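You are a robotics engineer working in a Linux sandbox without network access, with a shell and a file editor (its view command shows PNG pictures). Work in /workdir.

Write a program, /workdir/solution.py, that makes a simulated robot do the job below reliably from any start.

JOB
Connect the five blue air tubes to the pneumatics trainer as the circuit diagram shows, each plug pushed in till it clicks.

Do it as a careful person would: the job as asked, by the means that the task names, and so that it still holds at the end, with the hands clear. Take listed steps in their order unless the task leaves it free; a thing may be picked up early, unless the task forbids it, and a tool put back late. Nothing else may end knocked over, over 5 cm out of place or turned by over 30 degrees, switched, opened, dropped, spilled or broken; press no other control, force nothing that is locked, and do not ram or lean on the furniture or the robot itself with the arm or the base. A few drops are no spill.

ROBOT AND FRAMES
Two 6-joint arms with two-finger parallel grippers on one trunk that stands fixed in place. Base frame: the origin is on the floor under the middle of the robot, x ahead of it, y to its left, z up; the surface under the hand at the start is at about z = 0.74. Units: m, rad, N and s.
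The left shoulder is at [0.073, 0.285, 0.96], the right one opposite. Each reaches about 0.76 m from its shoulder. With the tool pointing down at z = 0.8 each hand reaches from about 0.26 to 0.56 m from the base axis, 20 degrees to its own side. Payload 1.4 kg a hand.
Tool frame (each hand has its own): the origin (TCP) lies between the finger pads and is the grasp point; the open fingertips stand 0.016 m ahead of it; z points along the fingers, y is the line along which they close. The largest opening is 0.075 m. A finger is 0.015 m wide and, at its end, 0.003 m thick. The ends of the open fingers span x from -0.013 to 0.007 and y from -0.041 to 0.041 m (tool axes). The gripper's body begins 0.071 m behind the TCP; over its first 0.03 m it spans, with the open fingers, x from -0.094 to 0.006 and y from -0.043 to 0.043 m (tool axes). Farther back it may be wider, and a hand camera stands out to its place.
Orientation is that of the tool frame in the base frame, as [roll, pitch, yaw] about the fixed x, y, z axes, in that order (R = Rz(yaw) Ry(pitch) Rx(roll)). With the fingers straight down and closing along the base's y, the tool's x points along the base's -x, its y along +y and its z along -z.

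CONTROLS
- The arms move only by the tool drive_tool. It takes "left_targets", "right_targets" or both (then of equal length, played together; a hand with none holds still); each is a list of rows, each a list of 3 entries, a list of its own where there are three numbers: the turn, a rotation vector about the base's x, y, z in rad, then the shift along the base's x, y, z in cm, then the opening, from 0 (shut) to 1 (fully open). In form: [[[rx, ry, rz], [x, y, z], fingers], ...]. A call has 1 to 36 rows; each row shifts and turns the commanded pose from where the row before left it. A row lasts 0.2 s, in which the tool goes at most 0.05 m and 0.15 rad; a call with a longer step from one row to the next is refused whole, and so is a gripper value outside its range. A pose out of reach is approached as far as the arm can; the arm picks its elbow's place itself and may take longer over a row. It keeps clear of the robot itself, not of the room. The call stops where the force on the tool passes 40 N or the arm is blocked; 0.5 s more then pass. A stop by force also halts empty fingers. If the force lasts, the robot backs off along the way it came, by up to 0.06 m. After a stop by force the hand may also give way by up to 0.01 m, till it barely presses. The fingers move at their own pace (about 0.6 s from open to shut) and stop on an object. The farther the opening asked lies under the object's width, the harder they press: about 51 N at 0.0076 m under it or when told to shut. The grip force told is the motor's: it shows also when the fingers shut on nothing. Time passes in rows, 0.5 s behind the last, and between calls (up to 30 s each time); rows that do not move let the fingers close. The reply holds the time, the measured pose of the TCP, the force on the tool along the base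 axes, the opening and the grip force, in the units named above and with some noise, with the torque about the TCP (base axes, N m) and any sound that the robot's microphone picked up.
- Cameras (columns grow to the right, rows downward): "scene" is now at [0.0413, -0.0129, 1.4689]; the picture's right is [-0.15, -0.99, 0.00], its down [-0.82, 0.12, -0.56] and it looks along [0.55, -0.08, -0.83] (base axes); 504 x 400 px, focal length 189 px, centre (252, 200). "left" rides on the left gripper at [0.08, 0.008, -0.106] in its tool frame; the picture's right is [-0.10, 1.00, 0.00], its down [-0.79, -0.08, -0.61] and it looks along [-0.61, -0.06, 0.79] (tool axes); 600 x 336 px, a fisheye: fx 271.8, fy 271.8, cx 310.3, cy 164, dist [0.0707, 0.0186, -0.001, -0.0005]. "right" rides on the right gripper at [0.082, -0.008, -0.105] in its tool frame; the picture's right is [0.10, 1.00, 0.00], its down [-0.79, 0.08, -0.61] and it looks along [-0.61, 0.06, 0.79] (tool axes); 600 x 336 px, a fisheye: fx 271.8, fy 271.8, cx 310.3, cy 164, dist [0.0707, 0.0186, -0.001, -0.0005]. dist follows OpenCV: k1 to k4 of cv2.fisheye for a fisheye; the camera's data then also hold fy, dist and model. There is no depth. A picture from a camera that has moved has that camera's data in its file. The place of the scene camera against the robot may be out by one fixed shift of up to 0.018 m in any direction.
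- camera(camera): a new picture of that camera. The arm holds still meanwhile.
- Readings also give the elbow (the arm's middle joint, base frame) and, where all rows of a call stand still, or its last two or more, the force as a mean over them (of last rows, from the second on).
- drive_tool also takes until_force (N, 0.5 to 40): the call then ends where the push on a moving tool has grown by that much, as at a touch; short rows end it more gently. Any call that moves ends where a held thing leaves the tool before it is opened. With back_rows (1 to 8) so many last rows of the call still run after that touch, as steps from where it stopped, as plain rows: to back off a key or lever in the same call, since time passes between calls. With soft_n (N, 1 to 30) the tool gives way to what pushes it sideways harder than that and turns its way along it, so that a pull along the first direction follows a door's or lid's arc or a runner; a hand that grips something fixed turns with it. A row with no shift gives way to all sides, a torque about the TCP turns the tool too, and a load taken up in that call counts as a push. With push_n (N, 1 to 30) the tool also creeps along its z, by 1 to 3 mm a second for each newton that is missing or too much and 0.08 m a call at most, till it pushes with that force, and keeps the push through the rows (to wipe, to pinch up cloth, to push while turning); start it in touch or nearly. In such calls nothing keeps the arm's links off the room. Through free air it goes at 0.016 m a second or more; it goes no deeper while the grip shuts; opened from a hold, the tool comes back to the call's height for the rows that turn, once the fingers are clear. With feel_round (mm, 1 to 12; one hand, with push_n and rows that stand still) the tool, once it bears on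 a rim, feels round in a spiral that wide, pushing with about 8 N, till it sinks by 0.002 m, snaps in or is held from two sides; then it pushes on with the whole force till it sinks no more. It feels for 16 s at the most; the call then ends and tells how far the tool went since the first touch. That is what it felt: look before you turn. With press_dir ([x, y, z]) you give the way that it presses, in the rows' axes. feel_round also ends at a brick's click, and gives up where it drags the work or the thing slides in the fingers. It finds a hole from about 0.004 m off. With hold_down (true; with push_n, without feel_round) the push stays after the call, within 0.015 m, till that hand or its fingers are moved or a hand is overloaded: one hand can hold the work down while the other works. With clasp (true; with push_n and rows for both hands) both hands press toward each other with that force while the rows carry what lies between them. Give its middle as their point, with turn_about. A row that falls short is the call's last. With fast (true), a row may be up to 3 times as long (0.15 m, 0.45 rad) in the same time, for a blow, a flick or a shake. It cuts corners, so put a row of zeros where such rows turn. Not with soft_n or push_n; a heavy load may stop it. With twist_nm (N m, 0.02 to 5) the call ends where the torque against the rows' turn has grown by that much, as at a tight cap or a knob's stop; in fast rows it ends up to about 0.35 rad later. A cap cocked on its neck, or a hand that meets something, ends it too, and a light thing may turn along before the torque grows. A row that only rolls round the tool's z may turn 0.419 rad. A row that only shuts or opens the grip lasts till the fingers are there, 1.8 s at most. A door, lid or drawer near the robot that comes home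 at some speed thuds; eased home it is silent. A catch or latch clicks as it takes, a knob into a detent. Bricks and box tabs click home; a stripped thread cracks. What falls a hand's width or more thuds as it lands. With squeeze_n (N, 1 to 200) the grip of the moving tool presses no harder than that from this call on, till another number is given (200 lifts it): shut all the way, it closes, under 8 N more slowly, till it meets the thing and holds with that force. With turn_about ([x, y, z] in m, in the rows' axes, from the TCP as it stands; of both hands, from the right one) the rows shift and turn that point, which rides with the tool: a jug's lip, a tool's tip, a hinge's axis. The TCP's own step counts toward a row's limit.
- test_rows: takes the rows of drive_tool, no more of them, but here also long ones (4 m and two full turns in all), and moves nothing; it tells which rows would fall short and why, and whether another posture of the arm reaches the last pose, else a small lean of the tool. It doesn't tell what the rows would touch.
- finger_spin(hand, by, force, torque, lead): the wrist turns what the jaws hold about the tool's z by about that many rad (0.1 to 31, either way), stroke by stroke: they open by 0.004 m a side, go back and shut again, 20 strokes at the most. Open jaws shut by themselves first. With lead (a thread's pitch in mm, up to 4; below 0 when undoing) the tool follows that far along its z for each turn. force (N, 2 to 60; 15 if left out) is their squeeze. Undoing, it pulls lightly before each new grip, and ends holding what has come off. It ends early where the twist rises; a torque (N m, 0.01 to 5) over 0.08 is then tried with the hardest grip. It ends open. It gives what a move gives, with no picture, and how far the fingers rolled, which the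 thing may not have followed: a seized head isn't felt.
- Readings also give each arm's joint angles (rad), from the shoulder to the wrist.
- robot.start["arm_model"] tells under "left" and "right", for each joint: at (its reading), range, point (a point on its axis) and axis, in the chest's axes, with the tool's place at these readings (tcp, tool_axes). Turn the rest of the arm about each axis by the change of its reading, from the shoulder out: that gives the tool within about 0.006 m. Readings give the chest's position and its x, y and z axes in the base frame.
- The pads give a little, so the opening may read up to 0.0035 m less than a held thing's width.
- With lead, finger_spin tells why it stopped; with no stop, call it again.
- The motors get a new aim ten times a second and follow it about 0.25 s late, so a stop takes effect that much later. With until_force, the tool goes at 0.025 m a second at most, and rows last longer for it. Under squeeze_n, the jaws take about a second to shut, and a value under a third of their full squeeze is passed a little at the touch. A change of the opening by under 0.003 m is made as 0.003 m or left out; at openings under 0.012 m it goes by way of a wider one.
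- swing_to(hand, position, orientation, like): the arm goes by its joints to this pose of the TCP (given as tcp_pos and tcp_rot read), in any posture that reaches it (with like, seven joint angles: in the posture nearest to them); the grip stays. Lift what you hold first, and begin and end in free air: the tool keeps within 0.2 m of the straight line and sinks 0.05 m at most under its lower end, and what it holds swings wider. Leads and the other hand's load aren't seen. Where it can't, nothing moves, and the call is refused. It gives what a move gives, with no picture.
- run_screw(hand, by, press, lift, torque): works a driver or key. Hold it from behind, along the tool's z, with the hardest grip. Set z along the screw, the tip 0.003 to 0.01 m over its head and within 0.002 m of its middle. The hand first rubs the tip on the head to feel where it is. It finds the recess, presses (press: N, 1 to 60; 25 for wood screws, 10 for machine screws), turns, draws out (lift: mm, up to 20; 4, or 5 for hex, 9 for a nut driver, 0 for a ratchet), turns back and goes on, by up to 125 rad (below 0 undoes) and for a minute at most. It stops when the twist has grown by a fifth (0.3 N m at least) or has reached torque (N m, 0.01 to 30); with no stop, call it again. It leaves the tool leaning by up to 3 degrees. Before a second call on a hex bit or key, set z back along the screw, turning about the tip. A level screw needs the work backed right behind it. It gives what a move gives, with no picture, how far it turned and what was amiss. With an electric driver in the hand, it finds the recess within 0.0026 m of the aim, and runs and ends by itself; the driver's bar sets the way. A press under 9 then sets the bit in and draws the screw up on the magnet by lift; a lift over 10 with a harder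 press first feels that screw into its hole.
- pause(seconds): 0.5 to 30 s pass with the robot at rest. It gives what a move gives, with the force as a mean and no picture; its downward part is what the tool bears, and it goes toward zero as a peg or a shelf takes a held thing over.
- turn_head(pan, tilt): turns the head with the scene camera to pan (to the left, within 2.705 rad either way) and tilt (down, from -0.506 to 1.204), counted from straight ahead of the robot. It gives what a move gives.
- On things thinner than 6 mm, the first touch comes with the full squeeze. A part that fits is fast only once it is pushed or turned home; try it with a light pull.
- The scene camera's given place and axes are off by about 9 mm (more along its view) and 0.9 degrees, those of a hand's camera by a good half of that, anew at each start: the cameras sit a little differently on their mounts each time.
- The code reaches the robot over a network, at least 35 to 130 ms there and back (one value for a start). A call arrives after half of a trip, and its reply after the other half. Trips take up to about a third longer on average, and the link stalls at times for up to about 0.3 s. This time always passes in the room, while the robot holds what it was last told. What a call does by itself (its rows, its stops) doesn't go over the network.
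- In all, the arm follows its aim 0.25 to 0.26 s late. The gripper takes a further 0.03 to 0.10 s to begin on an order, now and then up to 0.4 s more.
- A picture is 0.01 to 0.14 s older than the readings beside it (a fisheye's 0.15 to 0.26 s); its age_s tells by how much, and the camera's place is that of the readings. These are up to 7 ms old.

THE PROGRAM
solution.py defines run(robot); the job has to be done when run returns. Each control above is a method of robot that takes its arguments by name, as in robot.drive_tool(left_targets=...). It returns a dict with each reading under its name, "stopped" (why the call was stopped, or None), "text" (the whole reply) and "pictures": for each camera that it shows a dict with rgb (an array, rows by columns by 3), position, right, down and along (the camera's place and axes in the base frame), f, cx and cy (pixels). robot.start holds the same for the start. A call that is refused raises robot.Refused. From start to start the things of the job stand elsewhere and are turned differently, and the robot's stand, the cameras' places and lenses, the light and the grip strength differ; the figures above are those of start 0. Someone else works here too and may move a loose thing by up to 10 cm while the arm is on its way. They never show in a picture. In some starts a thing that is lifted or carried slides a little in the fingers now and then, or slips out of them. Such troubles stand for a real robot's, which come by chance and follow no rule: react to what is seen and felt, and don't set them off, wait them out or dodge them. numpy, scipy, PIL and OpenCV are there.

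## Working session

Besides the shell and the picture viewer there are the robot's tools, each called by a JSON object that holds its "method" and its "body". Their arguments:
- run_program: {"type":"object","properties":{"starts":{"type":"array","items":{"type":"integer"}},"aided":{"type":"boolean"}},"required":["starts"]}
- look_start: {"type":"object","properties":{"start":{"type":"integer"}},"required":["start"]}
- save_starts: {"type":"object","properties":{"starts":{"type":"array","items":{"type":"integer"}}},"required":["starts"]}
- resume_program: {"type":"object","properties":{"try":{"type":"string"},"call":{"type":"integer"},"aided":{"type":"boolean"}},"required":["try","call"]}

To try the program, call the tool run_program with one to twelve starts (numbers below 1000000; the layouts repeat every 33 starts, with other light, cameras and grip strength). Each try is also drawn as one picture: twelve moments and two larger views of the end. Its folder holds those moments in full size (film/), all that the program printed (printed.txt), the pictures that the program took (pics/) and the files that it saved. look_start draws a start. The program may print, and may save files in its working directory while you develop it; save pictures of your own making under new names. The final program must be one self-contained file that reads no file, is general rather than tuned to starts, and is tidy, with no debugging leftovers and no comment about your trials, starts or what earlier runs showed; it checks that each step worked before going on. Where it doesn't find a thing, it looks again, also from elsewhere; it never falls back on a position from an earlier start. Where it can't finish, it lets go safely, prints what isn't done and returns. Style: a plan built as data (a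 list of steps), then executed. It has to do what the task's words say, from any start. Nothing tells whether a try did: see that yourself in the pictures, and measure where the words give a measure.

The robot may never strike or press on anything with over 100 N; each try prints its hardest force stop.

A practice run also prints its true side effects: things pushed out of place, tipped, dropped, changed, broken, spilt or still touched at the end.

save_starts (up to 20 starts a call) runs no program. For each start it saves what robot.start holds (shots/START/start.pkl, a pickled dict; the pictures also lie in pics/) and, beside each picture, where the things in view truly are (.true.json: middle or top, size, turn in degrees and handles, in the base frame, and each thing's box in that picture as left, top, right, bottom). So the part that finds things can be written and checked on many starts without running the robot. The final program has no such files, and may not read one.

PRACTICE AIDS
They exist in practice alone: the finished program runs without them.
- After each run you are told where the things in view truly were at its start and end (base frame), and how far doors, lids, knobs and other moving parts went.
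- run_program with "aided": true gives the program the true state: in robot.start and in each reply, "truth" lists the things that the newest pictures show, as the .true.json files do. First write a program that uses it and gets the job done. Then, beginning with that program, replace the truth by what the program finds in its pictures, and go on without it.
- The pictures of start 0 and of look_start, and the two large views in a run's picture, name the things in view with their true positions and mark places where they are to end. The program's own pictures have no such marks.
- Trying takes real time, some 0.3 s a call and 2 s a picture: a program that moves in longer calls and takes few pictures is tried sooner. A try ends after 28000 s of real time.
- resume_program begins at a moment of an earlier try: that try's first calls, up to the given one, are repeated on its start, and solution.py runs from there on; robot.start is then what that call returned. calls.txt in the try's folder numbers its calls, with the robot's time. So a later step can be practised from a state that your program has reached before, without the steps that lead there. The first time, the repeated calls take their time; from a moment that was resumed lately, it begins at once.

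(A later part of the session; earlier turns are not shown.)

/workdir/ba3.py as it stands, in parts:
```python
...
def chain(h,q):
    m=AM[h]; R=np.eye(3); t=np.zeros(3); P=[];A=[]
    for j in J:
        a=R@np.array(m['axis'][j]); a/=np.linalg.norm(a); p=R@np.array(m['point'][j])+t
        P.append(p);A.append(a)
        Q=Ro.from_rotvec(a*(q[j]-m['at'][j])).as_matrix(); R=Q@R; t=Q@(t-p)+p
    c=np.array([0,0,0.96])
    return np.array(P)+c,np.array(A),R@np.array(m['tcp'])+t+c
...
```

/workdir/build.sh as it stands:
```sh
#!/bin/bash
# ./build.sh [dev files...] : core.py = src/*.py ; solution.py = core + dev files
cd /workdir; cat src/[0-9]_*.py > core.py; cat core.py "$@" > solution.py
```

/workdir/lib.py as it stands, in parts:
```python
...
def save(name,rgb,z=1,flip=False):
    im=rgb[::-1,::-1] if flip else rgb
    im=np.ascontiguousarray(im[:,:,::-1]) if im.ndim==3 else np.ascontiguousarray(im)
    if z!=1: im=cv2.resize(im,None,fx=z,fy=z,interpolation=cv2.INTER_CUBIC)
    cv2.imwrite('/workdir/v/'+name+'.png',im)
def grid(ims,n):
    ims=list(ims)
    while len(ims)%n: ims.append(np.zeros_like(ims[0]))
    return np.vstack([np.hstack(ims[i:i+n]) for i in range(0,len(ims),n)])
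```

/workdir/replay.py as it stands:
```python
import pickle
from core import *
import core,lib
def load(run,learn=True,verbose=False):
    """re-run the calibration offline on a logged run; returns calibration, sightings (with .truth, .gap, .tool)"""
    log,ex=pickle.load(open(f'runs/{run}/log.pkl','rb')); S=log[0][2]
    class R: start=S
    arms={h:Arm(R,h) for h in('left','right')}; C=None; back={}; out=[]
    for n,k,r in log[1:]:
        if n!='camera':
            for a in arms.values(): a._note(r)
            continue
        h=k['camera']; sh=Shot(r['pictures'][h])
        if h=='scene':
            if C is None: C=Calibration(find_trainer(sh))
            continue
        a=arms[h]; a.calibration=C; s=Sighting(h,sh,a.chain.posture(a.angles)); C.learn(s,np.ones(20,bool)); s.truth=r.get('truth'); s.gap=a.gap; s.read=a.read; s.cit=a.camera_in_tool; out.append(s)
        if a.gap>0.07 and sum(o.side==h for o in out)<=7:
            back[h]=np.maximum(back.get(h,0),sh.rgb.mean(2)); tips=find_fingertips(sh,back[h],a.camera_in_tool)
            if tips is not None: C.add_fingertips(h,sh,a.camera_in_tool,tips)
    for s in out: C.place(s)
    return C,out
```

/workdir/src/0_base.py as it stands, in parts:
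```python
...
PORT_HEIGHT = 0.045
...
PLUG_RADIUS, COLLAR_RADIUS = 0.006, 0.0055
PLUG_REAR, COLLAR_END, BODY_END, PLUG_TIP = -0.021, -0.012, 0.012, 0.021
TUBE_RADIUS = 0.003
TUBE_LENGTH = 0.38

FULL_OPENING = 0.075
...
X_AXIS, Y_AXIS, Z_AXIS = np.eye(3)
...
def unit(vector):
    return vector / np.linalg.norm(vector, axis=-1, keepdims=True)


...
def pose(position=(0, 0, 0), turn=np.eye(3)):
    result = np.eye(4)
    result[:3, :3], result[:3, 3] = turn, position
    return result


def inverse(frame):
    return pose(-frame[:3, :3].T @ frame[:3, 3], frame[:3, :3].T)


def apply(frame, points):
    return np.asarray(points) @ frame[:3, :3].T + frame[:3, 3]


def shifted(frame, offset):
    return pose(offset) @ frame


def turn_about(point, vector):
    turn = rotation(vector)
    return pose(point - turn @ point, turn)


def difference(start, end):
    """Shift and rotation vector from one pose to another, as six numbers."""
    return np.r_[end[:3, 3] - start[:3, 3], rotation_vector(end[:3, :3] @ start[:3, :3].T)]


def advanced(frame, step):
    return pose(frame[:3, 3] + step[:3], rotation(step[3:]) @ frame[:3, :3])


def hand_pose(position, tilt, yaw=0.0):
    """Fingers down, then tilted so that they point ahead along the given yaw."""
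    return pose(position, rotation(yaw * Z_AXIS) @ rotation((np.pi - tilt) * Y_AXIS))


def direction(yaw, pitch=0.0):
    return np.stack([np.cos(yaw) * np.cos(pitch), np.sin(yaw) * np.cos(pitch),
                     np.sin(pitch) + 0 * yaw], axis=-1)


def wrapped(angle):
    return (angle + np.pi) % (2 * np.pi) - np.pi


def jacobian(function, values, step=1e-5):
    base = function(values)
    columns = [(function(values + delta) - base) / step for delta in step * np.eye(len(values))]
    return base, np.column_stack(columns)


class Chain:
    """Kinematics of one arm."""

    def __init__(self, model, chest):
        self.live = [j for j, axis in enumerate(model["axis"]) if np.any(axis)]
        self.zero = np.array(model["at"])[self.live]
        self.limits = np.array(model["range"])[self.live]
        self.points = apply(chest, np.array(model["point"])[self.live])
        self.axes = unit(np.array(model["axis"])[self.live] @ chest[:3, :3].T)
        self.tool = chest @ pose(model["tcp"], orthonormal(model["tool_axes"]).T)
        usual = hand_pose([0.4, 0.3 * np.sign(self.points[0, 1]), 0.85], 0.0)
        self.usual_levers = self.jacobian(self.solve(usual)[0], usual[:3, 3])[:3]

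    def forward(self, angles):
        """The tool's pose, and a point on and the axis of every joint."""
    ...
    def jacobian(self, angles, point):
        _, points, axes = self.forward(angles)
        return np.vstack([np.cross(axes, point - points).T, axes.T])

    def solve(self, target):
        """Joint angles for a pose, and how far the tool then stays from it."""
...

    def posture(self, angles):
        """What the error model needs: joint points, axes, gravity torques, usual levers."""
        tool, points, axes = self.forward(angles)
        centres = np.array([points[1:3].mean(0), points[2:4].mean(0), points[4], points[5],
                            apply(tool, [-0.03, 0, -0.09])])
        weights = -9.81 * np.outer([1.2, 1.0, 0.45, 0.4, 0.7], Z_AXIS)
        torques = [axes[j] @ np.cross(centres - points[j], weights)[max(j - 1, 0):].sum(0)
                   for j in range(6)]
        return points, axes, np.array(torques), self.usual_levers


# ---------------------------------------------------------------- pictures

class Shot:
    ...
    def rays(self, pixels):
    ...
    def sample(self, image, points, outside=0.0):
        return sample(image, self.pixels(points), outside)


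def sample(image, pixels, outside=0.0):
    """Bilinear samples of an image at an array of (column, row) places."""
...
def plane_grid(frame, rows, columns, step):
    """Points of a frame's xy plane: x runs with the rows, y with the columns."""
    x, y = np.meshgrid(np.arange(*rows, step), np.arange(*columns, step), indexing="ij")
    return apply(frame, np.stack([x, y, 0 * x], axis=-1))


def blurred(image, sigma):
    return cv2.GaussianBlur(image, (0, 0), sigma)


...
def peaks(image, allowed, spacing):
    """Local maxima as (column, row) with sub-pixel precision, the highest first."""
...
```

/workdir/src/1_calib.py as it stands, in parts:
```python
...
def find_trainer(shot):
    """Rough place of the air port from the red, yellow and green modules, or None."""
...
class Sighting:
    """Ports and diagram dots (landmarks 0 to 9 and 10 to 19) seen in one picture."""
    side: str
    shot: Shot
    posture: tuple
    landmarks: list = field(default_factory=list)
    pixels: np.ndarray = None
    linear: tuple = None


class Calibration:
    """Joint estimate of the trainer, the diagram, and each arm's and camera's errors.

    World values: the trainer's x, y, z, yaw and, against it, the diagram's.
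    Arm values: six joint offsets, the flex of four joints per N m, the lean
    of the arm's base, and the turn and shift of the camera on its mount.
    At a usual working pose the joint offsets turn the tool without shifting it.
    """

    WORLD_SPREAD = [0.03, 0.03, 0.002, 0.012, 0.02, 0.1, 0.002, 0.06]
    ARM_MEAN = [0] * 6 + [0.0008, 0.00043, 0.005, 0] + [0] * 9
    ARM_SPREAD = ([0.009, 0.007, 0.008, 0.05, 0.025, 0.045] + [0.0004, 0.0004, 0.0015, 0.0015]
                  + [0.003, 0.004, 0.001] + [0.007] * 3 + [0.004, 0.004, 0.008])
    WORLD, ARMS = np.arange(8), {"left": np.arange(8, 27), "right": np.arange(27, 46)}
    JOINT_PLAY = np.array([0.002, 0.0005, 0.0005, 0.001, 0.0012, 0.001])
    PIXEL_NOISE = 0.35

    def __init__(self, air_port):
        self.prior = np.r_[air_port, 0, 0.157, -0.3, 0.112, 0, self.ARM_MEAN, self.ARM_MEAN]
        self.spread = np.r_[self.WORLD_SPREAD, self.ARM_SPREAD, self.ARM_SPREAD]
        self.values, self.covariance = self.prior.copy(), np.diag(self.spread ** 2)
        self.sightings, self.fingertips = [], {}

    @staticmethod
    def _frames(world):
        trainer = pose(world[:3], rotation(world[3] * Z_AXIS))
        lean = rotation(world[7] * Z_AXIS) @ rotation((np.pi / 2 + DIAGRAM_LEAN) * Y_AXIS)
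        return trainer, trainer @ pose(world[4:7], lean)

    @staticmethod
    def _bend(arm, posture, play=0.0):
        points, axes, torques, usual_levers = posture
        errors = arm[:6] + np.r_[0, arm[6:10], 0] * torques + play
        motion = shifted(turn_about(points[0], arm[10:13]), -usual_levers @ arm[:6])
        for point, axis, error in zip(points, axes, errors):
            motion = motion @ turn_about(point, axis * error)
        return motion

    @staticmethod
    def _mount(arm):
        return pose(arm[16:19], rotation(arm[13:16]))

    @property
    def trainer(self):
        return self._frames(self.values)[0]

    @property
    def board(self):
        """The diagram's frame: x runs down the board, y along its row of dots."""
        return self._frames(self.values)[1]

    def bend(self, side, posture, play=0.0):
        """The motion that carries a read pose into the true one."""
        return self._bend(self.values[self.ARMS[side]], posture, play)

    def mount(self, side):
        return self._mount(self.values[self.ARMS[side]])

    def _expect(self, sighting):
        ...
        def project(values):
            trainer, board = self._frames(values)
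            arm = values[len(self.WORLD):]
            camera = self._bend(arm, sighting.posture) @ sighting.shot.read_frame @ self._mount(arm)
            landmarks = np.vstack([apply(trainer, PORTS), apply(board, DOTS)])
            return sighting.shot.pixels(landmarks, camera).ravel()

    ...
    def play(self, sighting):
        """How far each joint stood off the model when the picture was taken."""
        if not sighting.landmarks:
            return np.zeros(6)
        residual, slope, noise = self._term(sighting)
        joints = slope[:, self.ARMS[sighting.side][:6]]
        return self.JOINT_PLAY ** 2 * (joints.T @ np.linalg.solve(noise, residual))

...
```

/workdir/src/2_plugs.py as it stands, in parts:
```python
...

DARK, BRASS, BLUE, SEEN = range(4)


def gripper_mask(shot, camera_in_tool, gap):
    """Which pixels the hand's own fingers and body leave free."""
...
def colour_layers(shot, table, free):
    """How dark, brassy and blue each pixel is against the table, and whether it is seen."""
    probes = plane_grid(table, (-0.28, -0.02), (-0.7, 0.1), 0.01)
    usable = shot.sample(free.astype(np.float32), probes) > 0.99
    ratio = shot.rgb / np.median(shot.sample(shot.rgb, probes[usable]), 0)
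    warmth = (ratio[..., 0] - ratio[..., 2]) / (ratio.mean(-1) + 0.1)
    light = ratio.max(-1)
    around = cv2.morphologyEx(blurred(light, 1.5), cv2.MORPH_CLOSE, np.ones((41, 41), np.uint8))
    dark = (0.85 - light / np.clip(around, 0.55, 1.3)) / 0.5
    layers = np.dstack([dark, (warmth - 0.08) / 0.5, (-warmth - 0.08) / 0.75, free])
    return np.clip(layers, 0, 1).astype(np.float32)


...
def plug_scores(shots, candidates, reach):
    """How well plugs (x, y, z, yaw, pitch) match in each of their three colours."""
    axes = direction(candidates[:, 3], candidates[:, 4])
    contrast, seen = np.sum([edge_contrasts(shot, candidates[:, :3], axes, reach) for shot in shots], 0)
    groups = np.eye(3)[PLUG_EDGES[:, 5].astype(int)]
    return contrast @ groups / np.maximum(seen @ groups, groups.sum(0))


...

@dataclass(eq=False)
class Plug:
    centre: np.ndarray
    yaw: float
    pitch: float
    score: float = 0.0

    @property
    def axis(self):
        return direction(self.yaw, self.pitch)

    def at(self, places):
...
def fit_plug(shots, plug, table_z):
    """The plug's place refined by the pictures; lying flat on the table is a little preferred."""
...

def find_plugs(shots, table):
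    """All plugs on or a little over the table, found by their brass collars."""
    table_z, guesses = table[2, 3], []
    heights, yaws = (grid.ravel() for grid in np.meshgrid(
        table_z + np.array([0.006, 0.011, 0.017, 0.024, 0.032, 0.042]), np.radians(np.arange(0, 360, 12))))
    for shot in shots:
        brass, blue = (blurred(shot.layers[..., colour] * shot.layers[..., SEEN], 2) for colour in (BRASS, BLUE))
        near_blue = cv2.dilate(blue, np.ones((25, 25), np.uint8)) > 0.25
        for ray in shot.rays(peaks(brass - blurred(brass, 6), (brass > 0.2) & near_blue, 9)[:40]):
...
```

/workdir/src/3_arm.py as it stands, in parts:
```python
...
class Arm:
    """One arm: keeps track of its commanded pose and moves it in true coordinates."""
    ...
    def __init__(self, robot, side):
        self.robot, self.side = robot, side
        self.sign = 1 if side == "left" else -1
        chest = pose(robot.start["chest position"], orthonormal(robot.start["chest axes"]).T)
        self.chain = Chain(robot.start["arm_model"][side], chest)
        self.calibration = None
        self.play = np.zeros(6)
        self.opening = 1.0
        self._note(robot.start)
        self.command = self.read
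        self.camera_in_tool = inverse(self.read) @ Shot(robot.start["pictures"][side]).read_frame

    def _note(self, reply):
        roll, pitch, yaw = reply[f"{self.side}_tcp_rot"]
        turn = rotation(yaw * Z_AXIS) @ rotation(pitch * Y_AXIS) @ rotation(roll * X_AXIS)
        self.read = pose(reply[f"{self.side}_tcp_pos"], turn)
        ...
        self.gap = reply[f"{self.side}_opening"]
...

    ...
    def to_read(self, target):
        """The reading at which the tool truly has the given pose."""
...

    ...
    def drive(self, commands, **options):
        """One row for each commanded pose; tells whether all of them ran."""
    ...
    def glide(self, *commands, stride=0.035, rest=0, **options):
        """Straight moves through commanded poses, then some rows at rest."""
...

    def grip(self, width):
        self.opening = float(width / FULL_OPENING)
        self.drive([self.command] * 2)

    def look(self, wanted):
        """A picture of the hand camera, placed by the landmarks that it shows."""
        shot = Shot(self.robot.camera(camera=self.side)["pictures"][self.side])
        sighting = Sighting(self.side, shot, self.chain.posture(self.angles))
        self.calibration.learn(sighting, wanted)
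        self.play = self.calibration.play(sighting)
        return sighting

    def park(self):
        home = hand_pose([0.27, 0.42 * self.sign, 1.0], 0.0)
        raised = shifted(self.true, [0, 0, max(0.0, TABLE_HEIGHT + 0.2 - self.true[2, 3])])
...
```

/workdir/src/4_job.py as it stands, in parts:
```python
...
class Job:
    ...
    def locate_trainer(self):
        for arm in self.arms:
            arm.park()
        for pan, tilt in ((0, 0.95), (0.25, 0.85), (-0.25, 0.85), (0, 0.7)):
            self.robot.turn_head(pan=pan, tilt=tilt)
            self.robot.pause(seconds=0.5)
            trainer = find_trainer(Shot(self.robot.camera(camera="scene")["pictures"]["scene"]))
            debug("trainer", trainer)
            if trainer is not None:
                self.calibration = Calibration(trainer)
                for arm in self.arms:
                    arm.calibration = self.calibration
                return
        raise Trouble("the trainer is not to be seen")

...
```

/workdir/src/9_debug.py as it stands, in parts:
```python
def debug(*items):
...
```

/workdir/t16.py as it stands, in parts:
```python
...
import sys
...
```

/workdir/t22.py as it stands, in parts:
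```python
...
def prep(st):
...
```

```bash
cd /workdir; python - <<'E'
s=open('src/0_base.py').read()
s=s.replace('''        self.usual_levers = self.jacobian(self.solve(usual)[0], usual[:3, 3])[:3]
''','''        self.usual = self.posture(self.solve(usual)[0])
''')
a=s.index('    def posture(self, angles):'); b=s.index('# ---------------------------------------------------------------- pictures')
s=s[:a]+'''    def posture(self, angles):
        tool, points, axes = self.forward(angles)
        centres = np.array([points[1:3].mean(0), points[2:4].mean(0), points[4], points[5],
                            apply(tool, [-0.03, 0, -0.09])])
        weights = -9.81 * np.outer([1.2, 1.0, 0.45, 0.4, 0.7], Z_AXIS)
        torques = [axes[j] @ np.cross(centres - points[j], weights)[max(j - 1, 0):].sum(0)
                   for j in range(6)]
        return Posture(points, axes, np.array(torques), np.cross(axes, tool[:3, 3] - points).T)


'''+s[b:]
s=s.replace('''class Chain:
''','''@dataclass
class Posture:
    """Where the joints are, roughly what gravity puts on them, and how they shift the tool."""
    points: np.ndarray
    axes: np.ndarray
    torques: np.ndarray
    levers: np.ndarray


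class Chain:
''')
open('src/0_base.py','w').write(s)
s=open('src/1_calib.py').read()
a=s.index('    @staticmethod\n    def _bend('); b=s.index('    @staticmethod\n    def _mount(')
s=s[:a]+'''    def _bend(self, side, arm, posture, play=0.0):
        usual, flex = self.usual[side], np.r_[0, arm[6:10], 0]
        motion = shifted(turn_about(posture.points[0], arm[10:13]),
                         -usual.levers @ (arm[:6] + flex * usual.torques))
        for point, axis, error in zip(posture.points, posture.axes, arm[:6] + flex * posture.torques + play):
            motion = motion @ turn_about(point, axis * error)
        return motion

'''+s[b:]
s=s.replace("return self._bend(self.values[self.ARMS[side]], posture, play)","return self._bend(side, self.values[self.ARMS[side]], posture, play)")
s=s.replace("camera = self._bend(arm, sighting.posture) @ sighting.shot.read_frame @ self._mount(arm)","camera = (self._bend(sighting.side, arm, sighting.posture) @ sighting.shot.read_frame\n                      @ self._mount(arm))")
s=s.replace("    def __init__(self, air_port):\n","    def __init__(self, air_port, usual):\n        self.usual = usual\n")
s=s.replace("    posture: tuple","    posture: Posture").replace("At a usual working pose the joint offsets turn","In its usual posture an arm's joint errors turn")
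open('src/1_calib.py','w').write(s)
s=open('src/4_job.py').read()
s=s.replace("Calibration(trainer)","Calibration(trainer, {arm.side: arm.chain.usual for arm in self.arms})")
open('src/4_job.py','w').write(s)
s=open('replay.py').read()
s=s.replace("Calibration(find_trainer(sh))","Calibration(find_trainer(sh),{h:a.chain.usual for h,a in arms.items()})")
open('replay.py','w').write(s)

s=open('src/2_plugs.py').read()
s=s.replace('''    usable = shot.sample(free.astype(np.float32), probes) > 0.99
    ratio = shot.rgb / np.median(shot.sample(shot.rgb, probes[usable]), 0)
''','''    usable = shot.sample(free.astype(np.float32), probes) > 0.99
    samples = shot.sample(shot.rgb, probes[usable]) if usable.sum() > 20 else shot.rgb[free]
    ratio = shot.rgb / (np.median(samples, 0) + 1)
''')
a=s.index('def find_plugs(')
s=s[:a]+'''def find_plugs(shots, table, known=()):
    """All plugs on or a little over the table, found by their brass collars."""
    table_z, guesses = table[2, 3], []
    heights, yaws = (grid.ravel() for grid in np.meshgrid(
        table_z + np.array([0.006, 0.011, 0.017, 0.024, 0.032, 0.042]), np.radians(np.arange(0, 360, 12))))
    for shot in shots:
        origin = shot.frame[:3, 3]
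        brass, blue = (blurred(shot.layers[..., colour] * shot.layers[..., SEEN], 2) for colour in (BRASS, BLUE))
        near_blue = cv2.dilate(blue, np.ones((25, 25), np.uint8)) > 0.25
        for ray in shot.rays(peaks(brass - blurred(brass, 6), (brass > 0.2) & near_blue, 9)[:40]):
            collars = origin + np.outer((heights + 0.003 - origin[2]) / min(ray[2], -0.05), ray)
            if -0.42 < apply(inverse(table), collars[0])[0] < 0.08:
                candidates = np.column_stack([collars + 0.017 * direction(yaws) - 0.003 * Z_AXIS, yaws, 0 * yaws])
                scores = plug_scores(shots, candidates, 3.0)
                scores = scores.min(1) + scores.mean(1) - 3 * (heights - heights.min())
                best = candidates[scores.argmax()]
                guesses.append((Plug(best[:3], best[3], 0.0, scores.max()), origin, ray))
    plugs = list(known)
    for guess, origin, ray in sorted(guesses, key=lambda guess: -guess[0].score):
        collars = np.reshape([plug.at(COLLAR) for plug in plugs], (-1, 3))
        if guess.score > 0.25 and (np.linalg.norm(np.cross(collars - origin, ray), axis=1) > 0.008).all():
            plug = fit_plug(shots, guess, table_z)
            if plug.score > 0.3 and (np.linalg.norm(collars - plug.at(COLLAR), axis=1) > 0.008).all():
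                plugs.append(plug)
    return plugs[len(known):]


class TubeMap:
    """For each cell of the space over the table, how surely a tube passes through it."""

    CELL = np.array([0.002, 0.002, 0.003])

    def __init__(self, shots, table):
        self.corner = table[:3, 3] + [-0.40, -0.85, TUBE_RADIUS]
        self.shape = np.array([225, 550, 21])
        self.layers = [(shot, np.dstack([blurred(shot.layers[..., BLUE], 1.0), shot.layers[..., SEEN]]))
                       for shot in shots]
        self.cells = np.full(self.shape, np.nan, np.float32)

    def at(self, points):
        """Values from 0 to 1; a place that no picture shows is given 0.5."""
        index = np.round((points - self.corner) / self.CELL).astype(int)
        inside = ((index >= 0) & (index < self.shape)).all(-1)
        flat = np.ravel_multi_index(np.moveaxis(index, -1, 0), self.shape, mode="clip")
        new = np.unique(flat[np.isnan(self.cells.flat[flat])])
        if len(new):
            self.cells.flat[new] = self.measure(
                self.corner + np.column_stack(np.unravel_index(new, self.shape)) * self.CELL)
        return self.cells.flat[flat] * inside

    def measure(self, points):
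        blue, seen = np.moveaxis([shot.sample(layers, points) for shot, layers in self.layers], -1, 0)
        return np.exp(((seen * np.log(blue + 0.1)).sum(0) + 0.3 * np.log(0.5)) / (seen.sum(0) + 0.3)) / 1.1


def follow_tube(tube_map, start, ends, beam=1200):
    """Cheapest smooth blue curves of a tube's length from one plug: {other plug: (cost, points)}."""
    step = 0.006
    turns, rises = (grid.ravel() for grid in np.meshgrid([0, -0.08, 0.08, -0.18, 0.18, -0.34, 0.34], [0, -0.12, 0.12]))
    places, costs = start.at([PLUG_REAR]), np.zeros(1)
    yaws, pitches, bends = np.array([start.yaw + np.pi]), np.array([-start.pitch]), np.zeros(1)
    floor, history, found = tube_map.corner[2], [], {}
    for count in range(1, int((TUBE_LENGTH + 0.02) / step)):
        parents = np.repeat(np.arange(len(costs)), len(turns))
        turn, rise = np.tile(turns, len(costs)), np.tile(rises, len(costs))
        yaws, pitches = yaws[parents] + turn, pitches[parents] + rise
        places = places[parents] + step * direction(yaws, pitches)
        costs = (costs[parents] + 3 * turn ** 2 + 6 * (turn - bends[parents]) ** 2 + 5 * rise ** 2
                 + 2 * abs(places[:, 2] - floor) - np.log(tube_map.at(places) + 0.05))
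        bends = 0.6 * bends[parents] + 0.4 * turn
        order = np.argsort(costs)[:6 * beam]
        order = order[costs[order] < costs[order[0]] + 25]
        cells = np.column_stack([places[order] / [0.0025, 0.0025, 0.004], yaws[order] / 0.12, pitches[order] / 0.2])
        keys = np.round(cells).astype(np.int64) @ 1000 ** np.arange(5)
        keep = order[np.sort(np.unique(keys, return_index=True)[1])[:beam]]
        places, costs, yaws, pitches, bends = (values[keep] for values in (places, costs, yaws, pitches, bends))
        history.append((places, parents[keep]))
        for end in ends if count * step > TUBE_LENGTH - 0.03 else ():
            gap = end.at(PLUG_REAR) - places
            ahead = gap @ end.axis
            total = (costs + 0.3 * (TUBE_LENGTH / step - count) + ((gap ** 2).sum(1) - ahead ** 2) / 0.003 ** 2
                     + wrapped(yaws - end.yaw) ** 2 / 0.25 ** 2 + 100 * (abs(ahead) > step)
                     + ((count * step + ahead - TUBE_LENGTH) / LENGTH_SPREAD) ** 2)
            best = total.argmin()
            if total[best] < min(costs[best] + 50, found.get(end, (np.inf,))[0]):
                points, index = [end.at(PLUG_REAR)], best
                for earlier, links in history[::-1]:
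                    points.append(earlier[index])
                    index = links[index]
                found[end] = (total[best], np.array(points[::-1]), count * step + ahead[best])
    return found


'''
s=s.replace("DARK, BRASS, BLUE, SEEN = range(4)\n","DARK, BRASS, BLUE, SEEN = range(4)\nLENGTH_SPREAD = 0.02\n")
open('src/2_plugs.py','w').write(s)
s=open('src/0_base.py').read()
s=s.replace("PLUG_REAR, COLLAR_END, BODY_END, PLUG_TIP = -0.021, -0.012, 0.012, 0.021","PLUG_REAR, COLLAR, COLLAR_END, BODY_END, PLUG_TIP = -0.021, -0.0165, -0.012, 0.012, 0.021")
open('src/0_base.py','w').write(s)
E
./build.sh; export OMP_NUM_THREADS=1 OPENBLAS_NUM_THREADS=1; python t16.py 0 5 6 9 11 12 15 18 24 25 30 31 | cut -c1-70; sed -i 's/-0.042\]/-0.045]/' t22.py
cat > t23.py <<'E'
from t22 import *
def f(st):
    C,ss,table=prep(st); out=[]; ims=[]
    L=max((s.truth for s in ss),key=len); TC=np.array([t['centre'] for t in L if t['name']=='tube plug'])
    for side in('left','right'):
        v=[s.shot for s in ss if s.side==side][7:]; P=find_plugs(v,table); M=TubeMap(v,table); t0=time.time()
        ids={p:(int(np.linalg.norm(TC-p.centre,axis=1).argmin()) if np.linalg.norm(TC-p.centre,axis=1).min()<0.012 else -1) for p in P}
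        txt=[]
        for p in sorted(P,key=lambda p:-p.centre[1]):
            if p.centre[1]*(1 if side=='left' else -1)<-0.1: continue
            F=follow_tube(M,p,[q for q in P if q is not p]); R=sorted(F.items(),key=lambda k:k[1][0])
            txt.append(f"{ids[p]}>"+','.join(f"{ids[q]}{'' if ids[q]==ids[p]^1 else '!'}:{c[0]:.0f}/{c[2]*1e3:.0f}" for q,c in R[:2]))
        out.append(f"{st} {side[0]} {time.time()-t0:.0f}s n={len(P)} "+'  '.join(txt))
    return '\n'.join(out)
if __name__=='__main__':
    for r in Pool(2).map(f,[int(a) for a in sys.argv[1:]]): print(r)
E
python t23.py 0 5 6 9 11 12 15 18 24 25 30 31
```

```text
0 [ 0.54   0.205  0.784 -0.004  0.171 -0.294  0.112 -0.056] 0.52 226 [
5 [ 0.539  0.305  0.784  0.     0.176 -0.329  0.112  0.015] 0.47 228 [
6 [ 0.54   0.354  0.784 -0.004  0.171 -0.307  0.112 -0.052] 0.45 212 [
9 [ 0.539  0.254  0.784 -0.003  0.175 -0.244  0.113 -0.016] 0.48 224 [
11 [ 0.539  0.305  0.784  0.     0.172 -0.31   0.112 -0.065] 0.51 211 
12 [ 0.538  0.305  0.783  0.001  0.166 -0.417  0.112  0.031] 0.46 202 
15 [ 0.539  0.304  0.785  0.001  0.162 -0.324  0.112  0.031] 0.49 240 
18 [ 0.539  0.304  0.785 -0.001  0.177 -0.367  0.113  0.008] 0.4 217 [
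24 [ 0.538  0.305  0.783  0.001  0.156 -0.293  0.112  0.001] 0.31 228 
25 [ 0.538  0.355  0.783  0.002  0.163 -0.368  0.111 -0.022] 0.37 235 
30 [ 0.539  0.305  0.785  0.     0.159 -0.433  0.112 -0.033] 0.38 220 
31 [ 0.539  0.254  0.784 -0.003  0.158 -0.269  0.112  0.025] 0.39 227 
0 l 1s n=10 0>1:11/364  1>0:10/364  2>3:12/364  4>5:15/365  3>2:12/366  5>4:15/362
0 r 2s n=10 2>3:18/368  4>5:15/365  3>2:18/364  5>4:16/365  6>7:15/365  7>6:15/363  8>9:14/367  9>8:13/365
5 l 2s n=10 0>1:12/363  1>0:12/364  2>3:12/365  3>2:12/365  4>5:27/371  6>8!:19/368,7:20/365  5>  7>6:19/366
5 r 1s n=10 4>5:18/368  6>  5>4:19/368  7>  8>  9>6!:22/380
6 l 2s n=11 0>1:12/363  1>0:12/365  2>3:13/365  3>2:14/366  4>5:18/362  -1>  5>4:18/363  6>
6 r 1s n=10 4>5:15/365  5>4:15/366  6>7:12/363  7>6:12/364  8>9:13/361  9>8:12/361
9 l 1s n=10 0>1:11/364  2>3:11/364  1>0:12/362  3>2:11/365  4>5:16/363,6!:16/367  5>4:16/365
9 r 1s n=10 3>  4>5:13/366,6!:13/368  5>4:12/363,7!:13/365  6>7:11/365,4!:13/364  7>6:12/363,5!:13/367  8>9:15/365  9>8:15/361
11 l 1s n=10 0>1:14/362  1>0:15/364  2>3:18/362  3>2:18/361  4>5:22/366  5>4:23/362
11 r 1s n=10 4>5:12/364  5>4:12/364  6>7:12/363  7>6:11/365  8>9:12/365  9>8:12/363
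12 l 2s n=10 0>1:17/364  1>0:17/368  2>3:21/364  4>5:20/360  3>2:20/363  -1>  5>4:20/365
12 r 2s n=9 2>3:23/361,5!:26/396  4>5:19/364  3>2:22/362  5>4:19/369  6>7:14/361  7>6:14/361  8>9:16/365  9>8:16/365
15 l 2s n=10 0>1:9/362  1>0:9/364  2>3:11/361  3>2:10/361  4>5:14/360  5>4:13/361  6>7:22/349
15 r 2s n=10 3>2:11/381  4>5:11/364  5>4:11/367  6>7:11/375,9!:12/362  8>9:10/364,7!:10/375  7>8!:10/394,6:10/363  9>8:9/394,6!:13/352
18 l 1s n=10 0>  1>  2>3:17/362  3>2:17/360  4>5:19/364,6!:19/373  6>4!:20/377
18 r 2s n=10 2>3:11/362  3>2:11/365  4>5:9/367,6!:10/376  6>4!:10/374,7:11/362  5>4:9/363  7>6:11/363,5!:15/350  8>9:11/364  9>8:11/363
24 l 2s n=9 0>1:14/363  1>0:14/363  2>3:14/357  4>5:16/361  3>2:14/362  6>  5>4:15/367
24 r 2s n=9 2>3:11/363  4>5:11/368  3>2:11/365  6>  5>4:11/363  8>9:11/363  9>8:10/362
25 l 2s n=10 0>1:12/365  1>0:12/363  2>  4>  3>  5>4:19/363  6>8!:18/369,7:20/366
25 r 1s n=10 5>  6>7:10/362,8!:11/370  7>6:11/364,9!:12/355  8>9:11/363,6!:11/368  9>8:11/363,7!:13/354
30 l 1s n=10 0>1:11/365  1>0:11/363  2>3:10/360  4>5:10/362  3>2:11/360  5>4:10/362
30 r 1s n=10 5>4:17/365  6>7:13/364  7>6:13/363  8>  9>
31 l 1s n=10 0>1:12/364  2>3:10/365  3>2:10/367  1>0:11/365  4>2!:16/352  5>3!:12/382,4:14/363
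31 r 1s n=10 4>5:14/365  5>3!:14/381,4:15/364  6>7:14/363,8!:17/351  8>9:14/364,6!:18/355  7>9!:13/375,6:14/365  9>8:13/363,7!:13/374
```

```bash
cd /workdir; sed -i 's/^TUBE_LENGTH = 0.38/TUBE_LENGTH = 0.364/' src/0_base.py; sed -i 's/^LENGTH_SPREAD = 0.02/LENGTH_SPREAD = 0.004/' src/2_plugs.py; ./build.sh
cat > viz.py <<'E'
from core import *
def topview(shots,table,P=(),paths=(),M=None,y0=0.1,y1=-0.75,step=0.001):
    pts=plane_grid(table@pose([0,0,0.003]),(-0.36,0.02),(y1,y0),step)
    if M is not None:
        im=np.max([M.measure(pts+[0,0,h]) for h in np.arange(0,0.05,0.004)],0); im=np.dstack([im*200]*3)
    else:
        w=[s.sample(s.layers[...,3].copy(),pts)/np.linalg.norm(pts-s.frame[:3,3],axis=-1)**6 for s in shots]; k=np.argmax(w,0)
        im=np.take_along_axis(np.array([s.sample(s.rgb,pts) for s in shots]),k[None,...,None],0)[0]
    im=np.ascontiguousarray(np.clip(im,0,255).astype(np.uint8)[::-1,::-1])
    def px(p):
        q=apply(inverse(table),p); return np.round(np.stack([(y0-q[...,1])/step-1,(0.02-q[...,0])/step-1],-1)).astype(np.int32)
    cols=[(255,0,0),(0,255,0),(255,255,0),(255,0,255),(0,255,255),(255,128,0),(255,255,255)]
    for i,c in enumerate(paths): cv2.polylines(im,[px(c)],False,cols[i%7],1)
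    for i,p in enumerate(P):
        a,b=px(p.at([-0.021,0.021])); cv2.line(im,a,b,(255,60,60),1); cv2.putText(im,f'{i}:{p.score*100:.0f}z{(p.centre[2]-table[2,3])*1e3:.0f}',b+[-20,-3-10*(i%2)],0,0.35,(255,255,255))
    return im
E
cat > t24.py <<'E'
from t22 import *
import viz
ims=[]
for a in sys.argv[1:]:
    st=int(a[:-1]); side='left' if a[-1]=='l' else 'right'; C,ss,table=prep(st)
    v=[s.shot for s in ss if s.side==side][7:]; P=find_plugs(v,table); M=TubeMap(v,table); paths=[]
    for p in P:
        F=follow_tube(M,p,[q for q in P if q is not p])
        if F: paths.append(min(F.values(),key=lambda c:c[0])[1])
    ims+=[viz.topview(v,table,P,paths),viz.topview(v,table,P,(),M)]
lib.save('a',lib.grid(ims,2),1.1)
E
python t24.py 5r 18l 25l 30r
```

```text
(no output)
```

View /workdir/v/a.png

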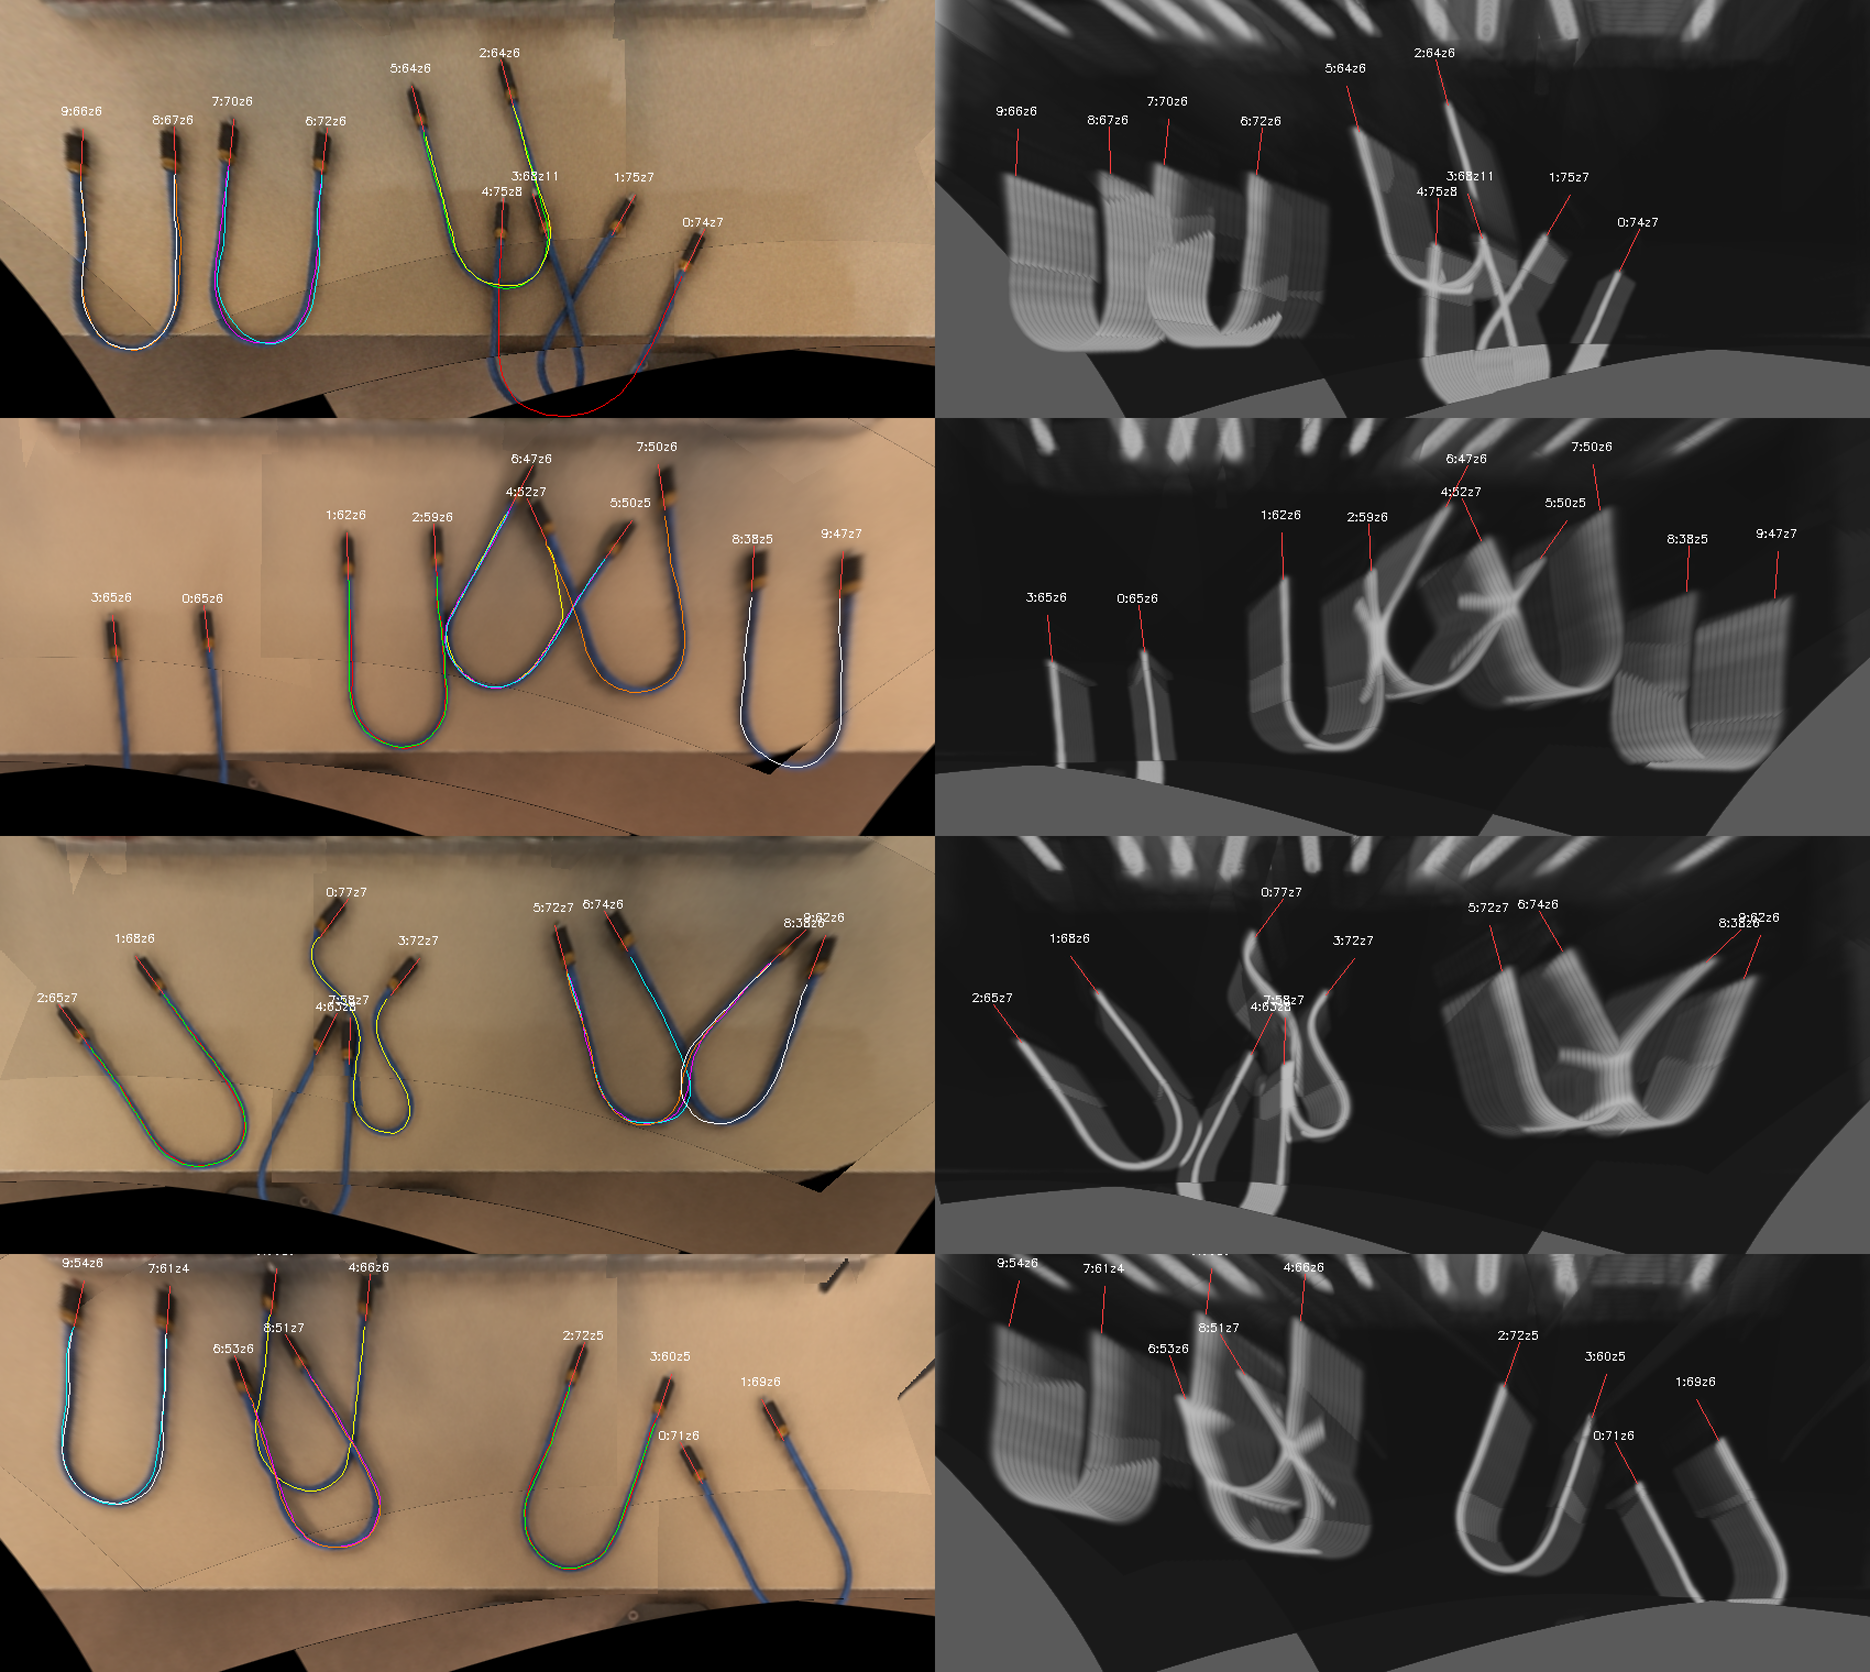

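```bash
cd /workdir; cat > t25.py <<'E'
from core import *
import pickle
np.set_printoptions(suppress=True,linewidth=190,precision=2)
for st in (0,5,11,25):
    log,ex=pickle.load(open(f'runs/018_start{st}/log.pkl','rb')); S=log[0][2]
    class R: start=S
    arms={h:Arm(R,h) for h in('left','right')}; E={h:[] for h in arms}
    for n,k,r in log[1:]:
        if n!='drive_tool': continue
        for h,a in arms.items():
            a._note(r)
            if h+'_targets' in k:
                for w,p,_ in k[h+'_targets']: a.command=advanced(a.command,np.r_[np.array(p)/100,w])
                E[h].append(np.r_[difference(a.command,a.read),difference(a.chain.forward(a.angles)[0],a.read)[:3]]*1e3)
    for h in E: print(st,h,np.mean(E[h],0),np.std(E[h],0))
print(arms['left'].chain.limits.T,arms['right'].chain.limits.T); print(log[5][2]['text'])
for h,a in arms.items():
  for tau in(0.3,0.45,0.6):
    for y in(-0.08,-0.04,0,0.2,0.4):
        T=hand_pose([0.51,y*a.sign,0.797],tau); q,e=a.chain.solve(T); tip=T[:3,3]+[0.031,0,-0.012]; dq=a.chain.jacobian(q,tip)[0]/Arm.STIFFNESS
        d=difference(T,a.chain.forward(q+dq)[0])
        if h=='left': print(tau,y,round(e,4),q,q+26*dq,round(np.linalg.norm(d[:3])*1e3,1),round(np.linalg.norm(d[3:])*1e3,1))
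E
python t25.py
```

```text
0 left [-0.37  1.06 -1.15 -0.18 -0.68 -0.52 -0.   -0.01  0.09] [1.48 1.08 1.88 3.67 4.48 3.59 0.13 0.32 0.19]
0 right [-0.52  0.19 -0.22  1.46 -2.56  1.71  0.07  0.12  0.04] [1.44 2.39 1.39 3.6  3.69 3.24 0.2  0.3  0.22]
5 left [-0.62  0.7  -0.28  1.79 -0.24 -1.58 -0.14  0.19  0.03] [1.36 1.37 0.83 4.16 4.59 2.09 0.24 0.2  0.33]
5 right [-0.    0.12  0.18  0.07  0.51  1.72  0.08  0.2  -0.07] [0.78 0.72 1.28 3.64 3.68 3.1  0.26 0.21 0.33]
11 left [-0.5  -0.5   0.19  1.77  1.91 -2.81 -0.17  0.05  0.16] [2.03 1.16 1.27 4.39 4.68 2.11 0.24 0.26 0.28]
11 right [-1.13  0.23  0.5  -0.12  1.61  1.93 -0.    0.19  0.27] [1.5  1.22 1.08 3.15 3.96 3.48 0.27 0.27 0.27]
25 left [-1.15 -0.2   0.04  0.68  1.73  0.12 -0.07 -0.23 -0.22] [1.43 1.46 0.76 4.66 4.91 5.13 0.16 0.21 0.3 ]
25 right [-0.82  0.54  0.51 -1.2  -1.34 -0.26  0.03 -0.19 -0.08] [0.71 1.25 1.43 4.16 4.57 2.88 0.25 0.32 0.3 ]
[[-2.58 -1.54  0.03 -1.54  0.03 -2.06]
 [ 3.02  2.06  3.05  1.54  3.11  2.06]] [[-2.58 -1.54  0.03 -1.54  0.03 -2.06]
 [ 3.02  2.06  3.05  1.54  3.11  2.06]]
taken
0.3 -0.08 0.0354 [0.71 1.52 0.03 1.33 1.76 0.68] [ 0.59  1.48 -0.01  0.88  2.07  0.74] 28.4 48.2
0.3 -0.04 0.0093 [0.65 1.34 0.41 1.14 1.75 0.63] [0.54 1.29 0.35 0.67 2.04 0.65] 5.7 38.9
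0.3 0 0.0 [0.6  1.19 0.69 1.01 1.74 0.57] [0.5  1.14 0.62 0.51 2.   0.57] 7.2 26.6
0.3 0.2 0.0 [0.22 0.78 1.48 0.59 1.64 0.21] [0.19 0.72 1.36 0.01 1.74 0.21] 8.0 29.5
0.3 0.4 0.0 [-0.22  0.78  1.48  0.59  1.51 -0.21] [-0.19  0.72  1.36  0.    1.41 -0.21] 8.0 29.5
0.45 -0.08 0.0069 [0.74 1.36 0.37 1.05 1.87 0.68] [0.62 1.32 0.31 0.62 2.17 0.69] 5.4 37.0
0.45 -0.04 0.0 [0.68 1.16 0.77 0.85 1.85 0.63] [0.57 1.12 0.7  0.39 2.13 0.63] 7.2 25.5
0.45 0 0.0 [0.62 1.01 1.07 0.69 1.83 0.57] [0.53 0.96 0.98 0.21 2.08 0.57] 7.3 26.2
0.45 0.2 0.0 [0.24 0.67 1.7  0.33 1.67 0.21] [ 0.2   0.61  1.58 -0.24  1.77  0.21] 8.2 29.0
0.45 0.4 0.0 [-0.23  0.67  1.7   0.33  1.47 -0.21] [-0.2   0.61  1.58 -0.24  1.37 -0.21] 8.2 29.1
0.6 -0.08 0.0 [0.77 1.18 0.77 0.73 1.97 0.67] [0.65 1.14 0.71 0.32 2.26 0.67] 7.0 24.1
0.6 -0.04 0.0 [0.71 1.02 1.1  0.55 1.95 0.62] [0.6  0.97 1.02 0.13 2.21 0.62] 7.0 24.7
0.6 0 0.0 [0.65 0.9  1.32 0.43 1.92 0.56] [ 0.56  0.86  1.23 -0.02  2.16  0.56] 7.2 25.2
0.6 0.2 0.0 [0.25 0.59 1.9  0.07 1.71 0.21] [ 0.22  0.54  1.77 -0.47  1.8   0.21] 8.2 28.0
0.6 0.4 0.0 [-0.25  0.59  1.9   0.07  1.43 -0.21] [-0.22  0.54  1.77 -0.47  1.34 -0.21] 8.2 28.0
```

```bash
cd /workdir; python - <<'E'
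s=open('src/3_arm.py').read()
s=s.replace('''    def grip(self, width):
        self.opening = float(width / FULL_OPENING)
        self.drive([self.command] * 2)
''','''    def approach(self, target, way, tolerance, beyond=0.0, tries=4):
        """Come to a true pose along the vector `way`, again if the tool ends off that line.

        The joints stick, so each try is aimed off by a part of the errors so far.
        """
        read, along = self.to_read(target), unit(way)
        for _ in range(tries):
            aim = shifted(read, self.aim_off)
            self.glide(shifted(aim, -way), stride=0.01)
            self.glide(shifted(aim, beyond * along), stride=0.004, rest=1)
            error = (read - self.read)[:3, 3]
            error -= along * (error @ along)
            debug("  approach", error * 1e3, (self.read - read)[:3, 3] @ along * 1e3)
            self.aim_off = np.clip(self.aim_off + 0.5 * error, -0.004, 0.004)
            if np.linalg.norm(error) < tolerance:
                return True
        return False

    def push(self, point, along, forces):
        """Push at a point of the tool with each force in turn, by aiming the soft joints past it."""
        angles = self.chain.solve(self.read)[0]
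        here = self.chain.forward(angles)[0]
        give = along @ self.chain.jacobian(angles, apply(self.read, point))[:3] / self.STIFFNESS
        aim = shifted(self.read, self.aim_off)
        return self.drive([self.chain.forward(angles + force * give)[0] @ inverse(here) @ aim
                           for force in forces])

    def grip(self, width):
        self.opening = float(width / FULL_OPENING)
        self.drive([self.command] * 2)
''')
s=s.replace("        self.opening = 1.0\n","        self.aim_off = np.zeros(3)\n        self.opening = 1.0\n")
s=s.replace('''        self.play = self.calibration.play(sighting)
        return sighting
''','''        self.play = self.calibration.play(sighting)
        shot.layers = colour_layers(shot, self.calibration.table, gripper_mask(
            shot, self.camera_in_tool @ self.calibration.mount(self.side), max(self.gap, 0.0)))
        return sighting
''')
open('src/3_arm.py','w').write(s)
s=open('src/1_calib.py').read()
s=s.replace('''    @property
    def board(self):''','''    @property
    def table(self):
        """The trainer's frame, lowered to the table top."""
        return shifted(self.trainer, -PORT_HEIGHT * Z_AXIS)

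    @property
    def board(self):''')
open('src/1_calib.py','w').write(s)
E
grep -n "def blurred" -B2 -A3 src/0_base.py; python - <<'E'
import pickle
log=pickle.load(open('/workdir/runs/013_start1/moves.pkl','rb'))
for m in log[-8:]: print(m[3]['text'][-260:].replace('\n',' | '),'\n')
E
```

```text
237-
238-
239:def blurred(image, sigma):
240-    return cv2.GaussianBlur(image, (0, 0), sigma)
241-
242-
1, 1.326, -0.297] | right_elbow: [0.202, -0.15, 1.147] | left joints allow a turn about the tool's z of: [2.094, -2.094] | chest position: [-0.0001, 0.0001, 0.9601] | chest axes: [[1.0, 0.0, 0.0001], [0.0, 1.0, 0.0], [-0.0001, 0.0, 1.0]] | head pan, tilt: [0.033, 1.117] 

25, 1.326, -0.297] | right_elbow: [0.202, -0.15, 1.147] | left joints allow a turn about the tool's z of: [1.92, -2.094] | chest position: [-0.0001, 0.0001, 0.9601] | chest axes: [[1.0, 0.0, 0.0001], [0.0, 1.0, 0.0], [-0.0001, 0.0, 1.0]] | head pan, tilt: [0.033, 1.117] 

25, 1.326, -0.297] | right_elbow: [0.202, -0.15, 1.147] | left joints allow a turn about the tool's z of: [1.92, -2.094] | chest position: [-0.0001, 0.0001, 0.9601] | chest axes: [[1.0, 0.0, 0.0001], [0.0, 1.0, 0.0], [-0.0001, 0.0, 1.0]] | head pan, tilt: [0.033, 1.117] 

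25, 1.326, -0.297] | right_elbow: [0.202, -0.15, 1.147] | left joints allow a turn about the tool's z of: [1.92, -2.094] | chest position: [-0.0001, 0.0001, 0.9601] | chest axes: [[1.0, 0.0, 0.0001], [0.0, 1.0, 0.0], [-0.0001, 0.0, 1.0]] | head pan, tilt: [0.033, 1.117] 

0.297] | right_elbow: [0.202, -0.15, 1.147] | left joints allow a turn about the tool's z of: [1.92, -2.094] | chest position: [-0.0001, 0.0001, 0.9601] | chest axes: [[1.0, 0.0, 0.0001], [0.0, 1.0, 0.0], [-0.0001, 0.0, 1.0]] | head pan, tilt: [0.033, 1.117] | heard: snap 

, 1.44, 0.25, 1.326, -0.297] | right_elbow: [0.202, -0.15, 1.147] | left joints allow a turn about the tool's z of: [2.094, -2.094] | chest position: [0.0, 0.0001, 0.9601] | chest axes: [[1.0, 0.0, 0.0], [0.0, 1.0, 0.0], [0.0, 0.0, 1.0]] | head pan, tilt: [0.033, 1.117] 

, 1.44, 0.25, 1.326, -0.297] | right_elbow: [0.202, -0.15, 1.147] | left joints allow a turn about the tool's z of: [2.094, -2.094] | chest position: [0.0, 0.0001, 0.9601] | chest axes: [[1.0, 0.0, 0.0], [0.0, 1.0, 0.0], [0.0, 0.0, 1.0]] | head pan, tilt: [0.033, 1.117] 

, 1.44, 0.25, 1.326, -0.297] | right_elbow: [0.202, -0.15, 1.147] | left joints allow a turn about the tool's z of: [2.094, -2.094] | chest position: [0.0, 0.0001, 0.9601] | chest axes: [[1.0, 0.0, 0.0], [0.0, 1.0, 0.0], [0.0, 0.0, 1.0]] | head pan, tilt: [0.033, 1.117] 
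```

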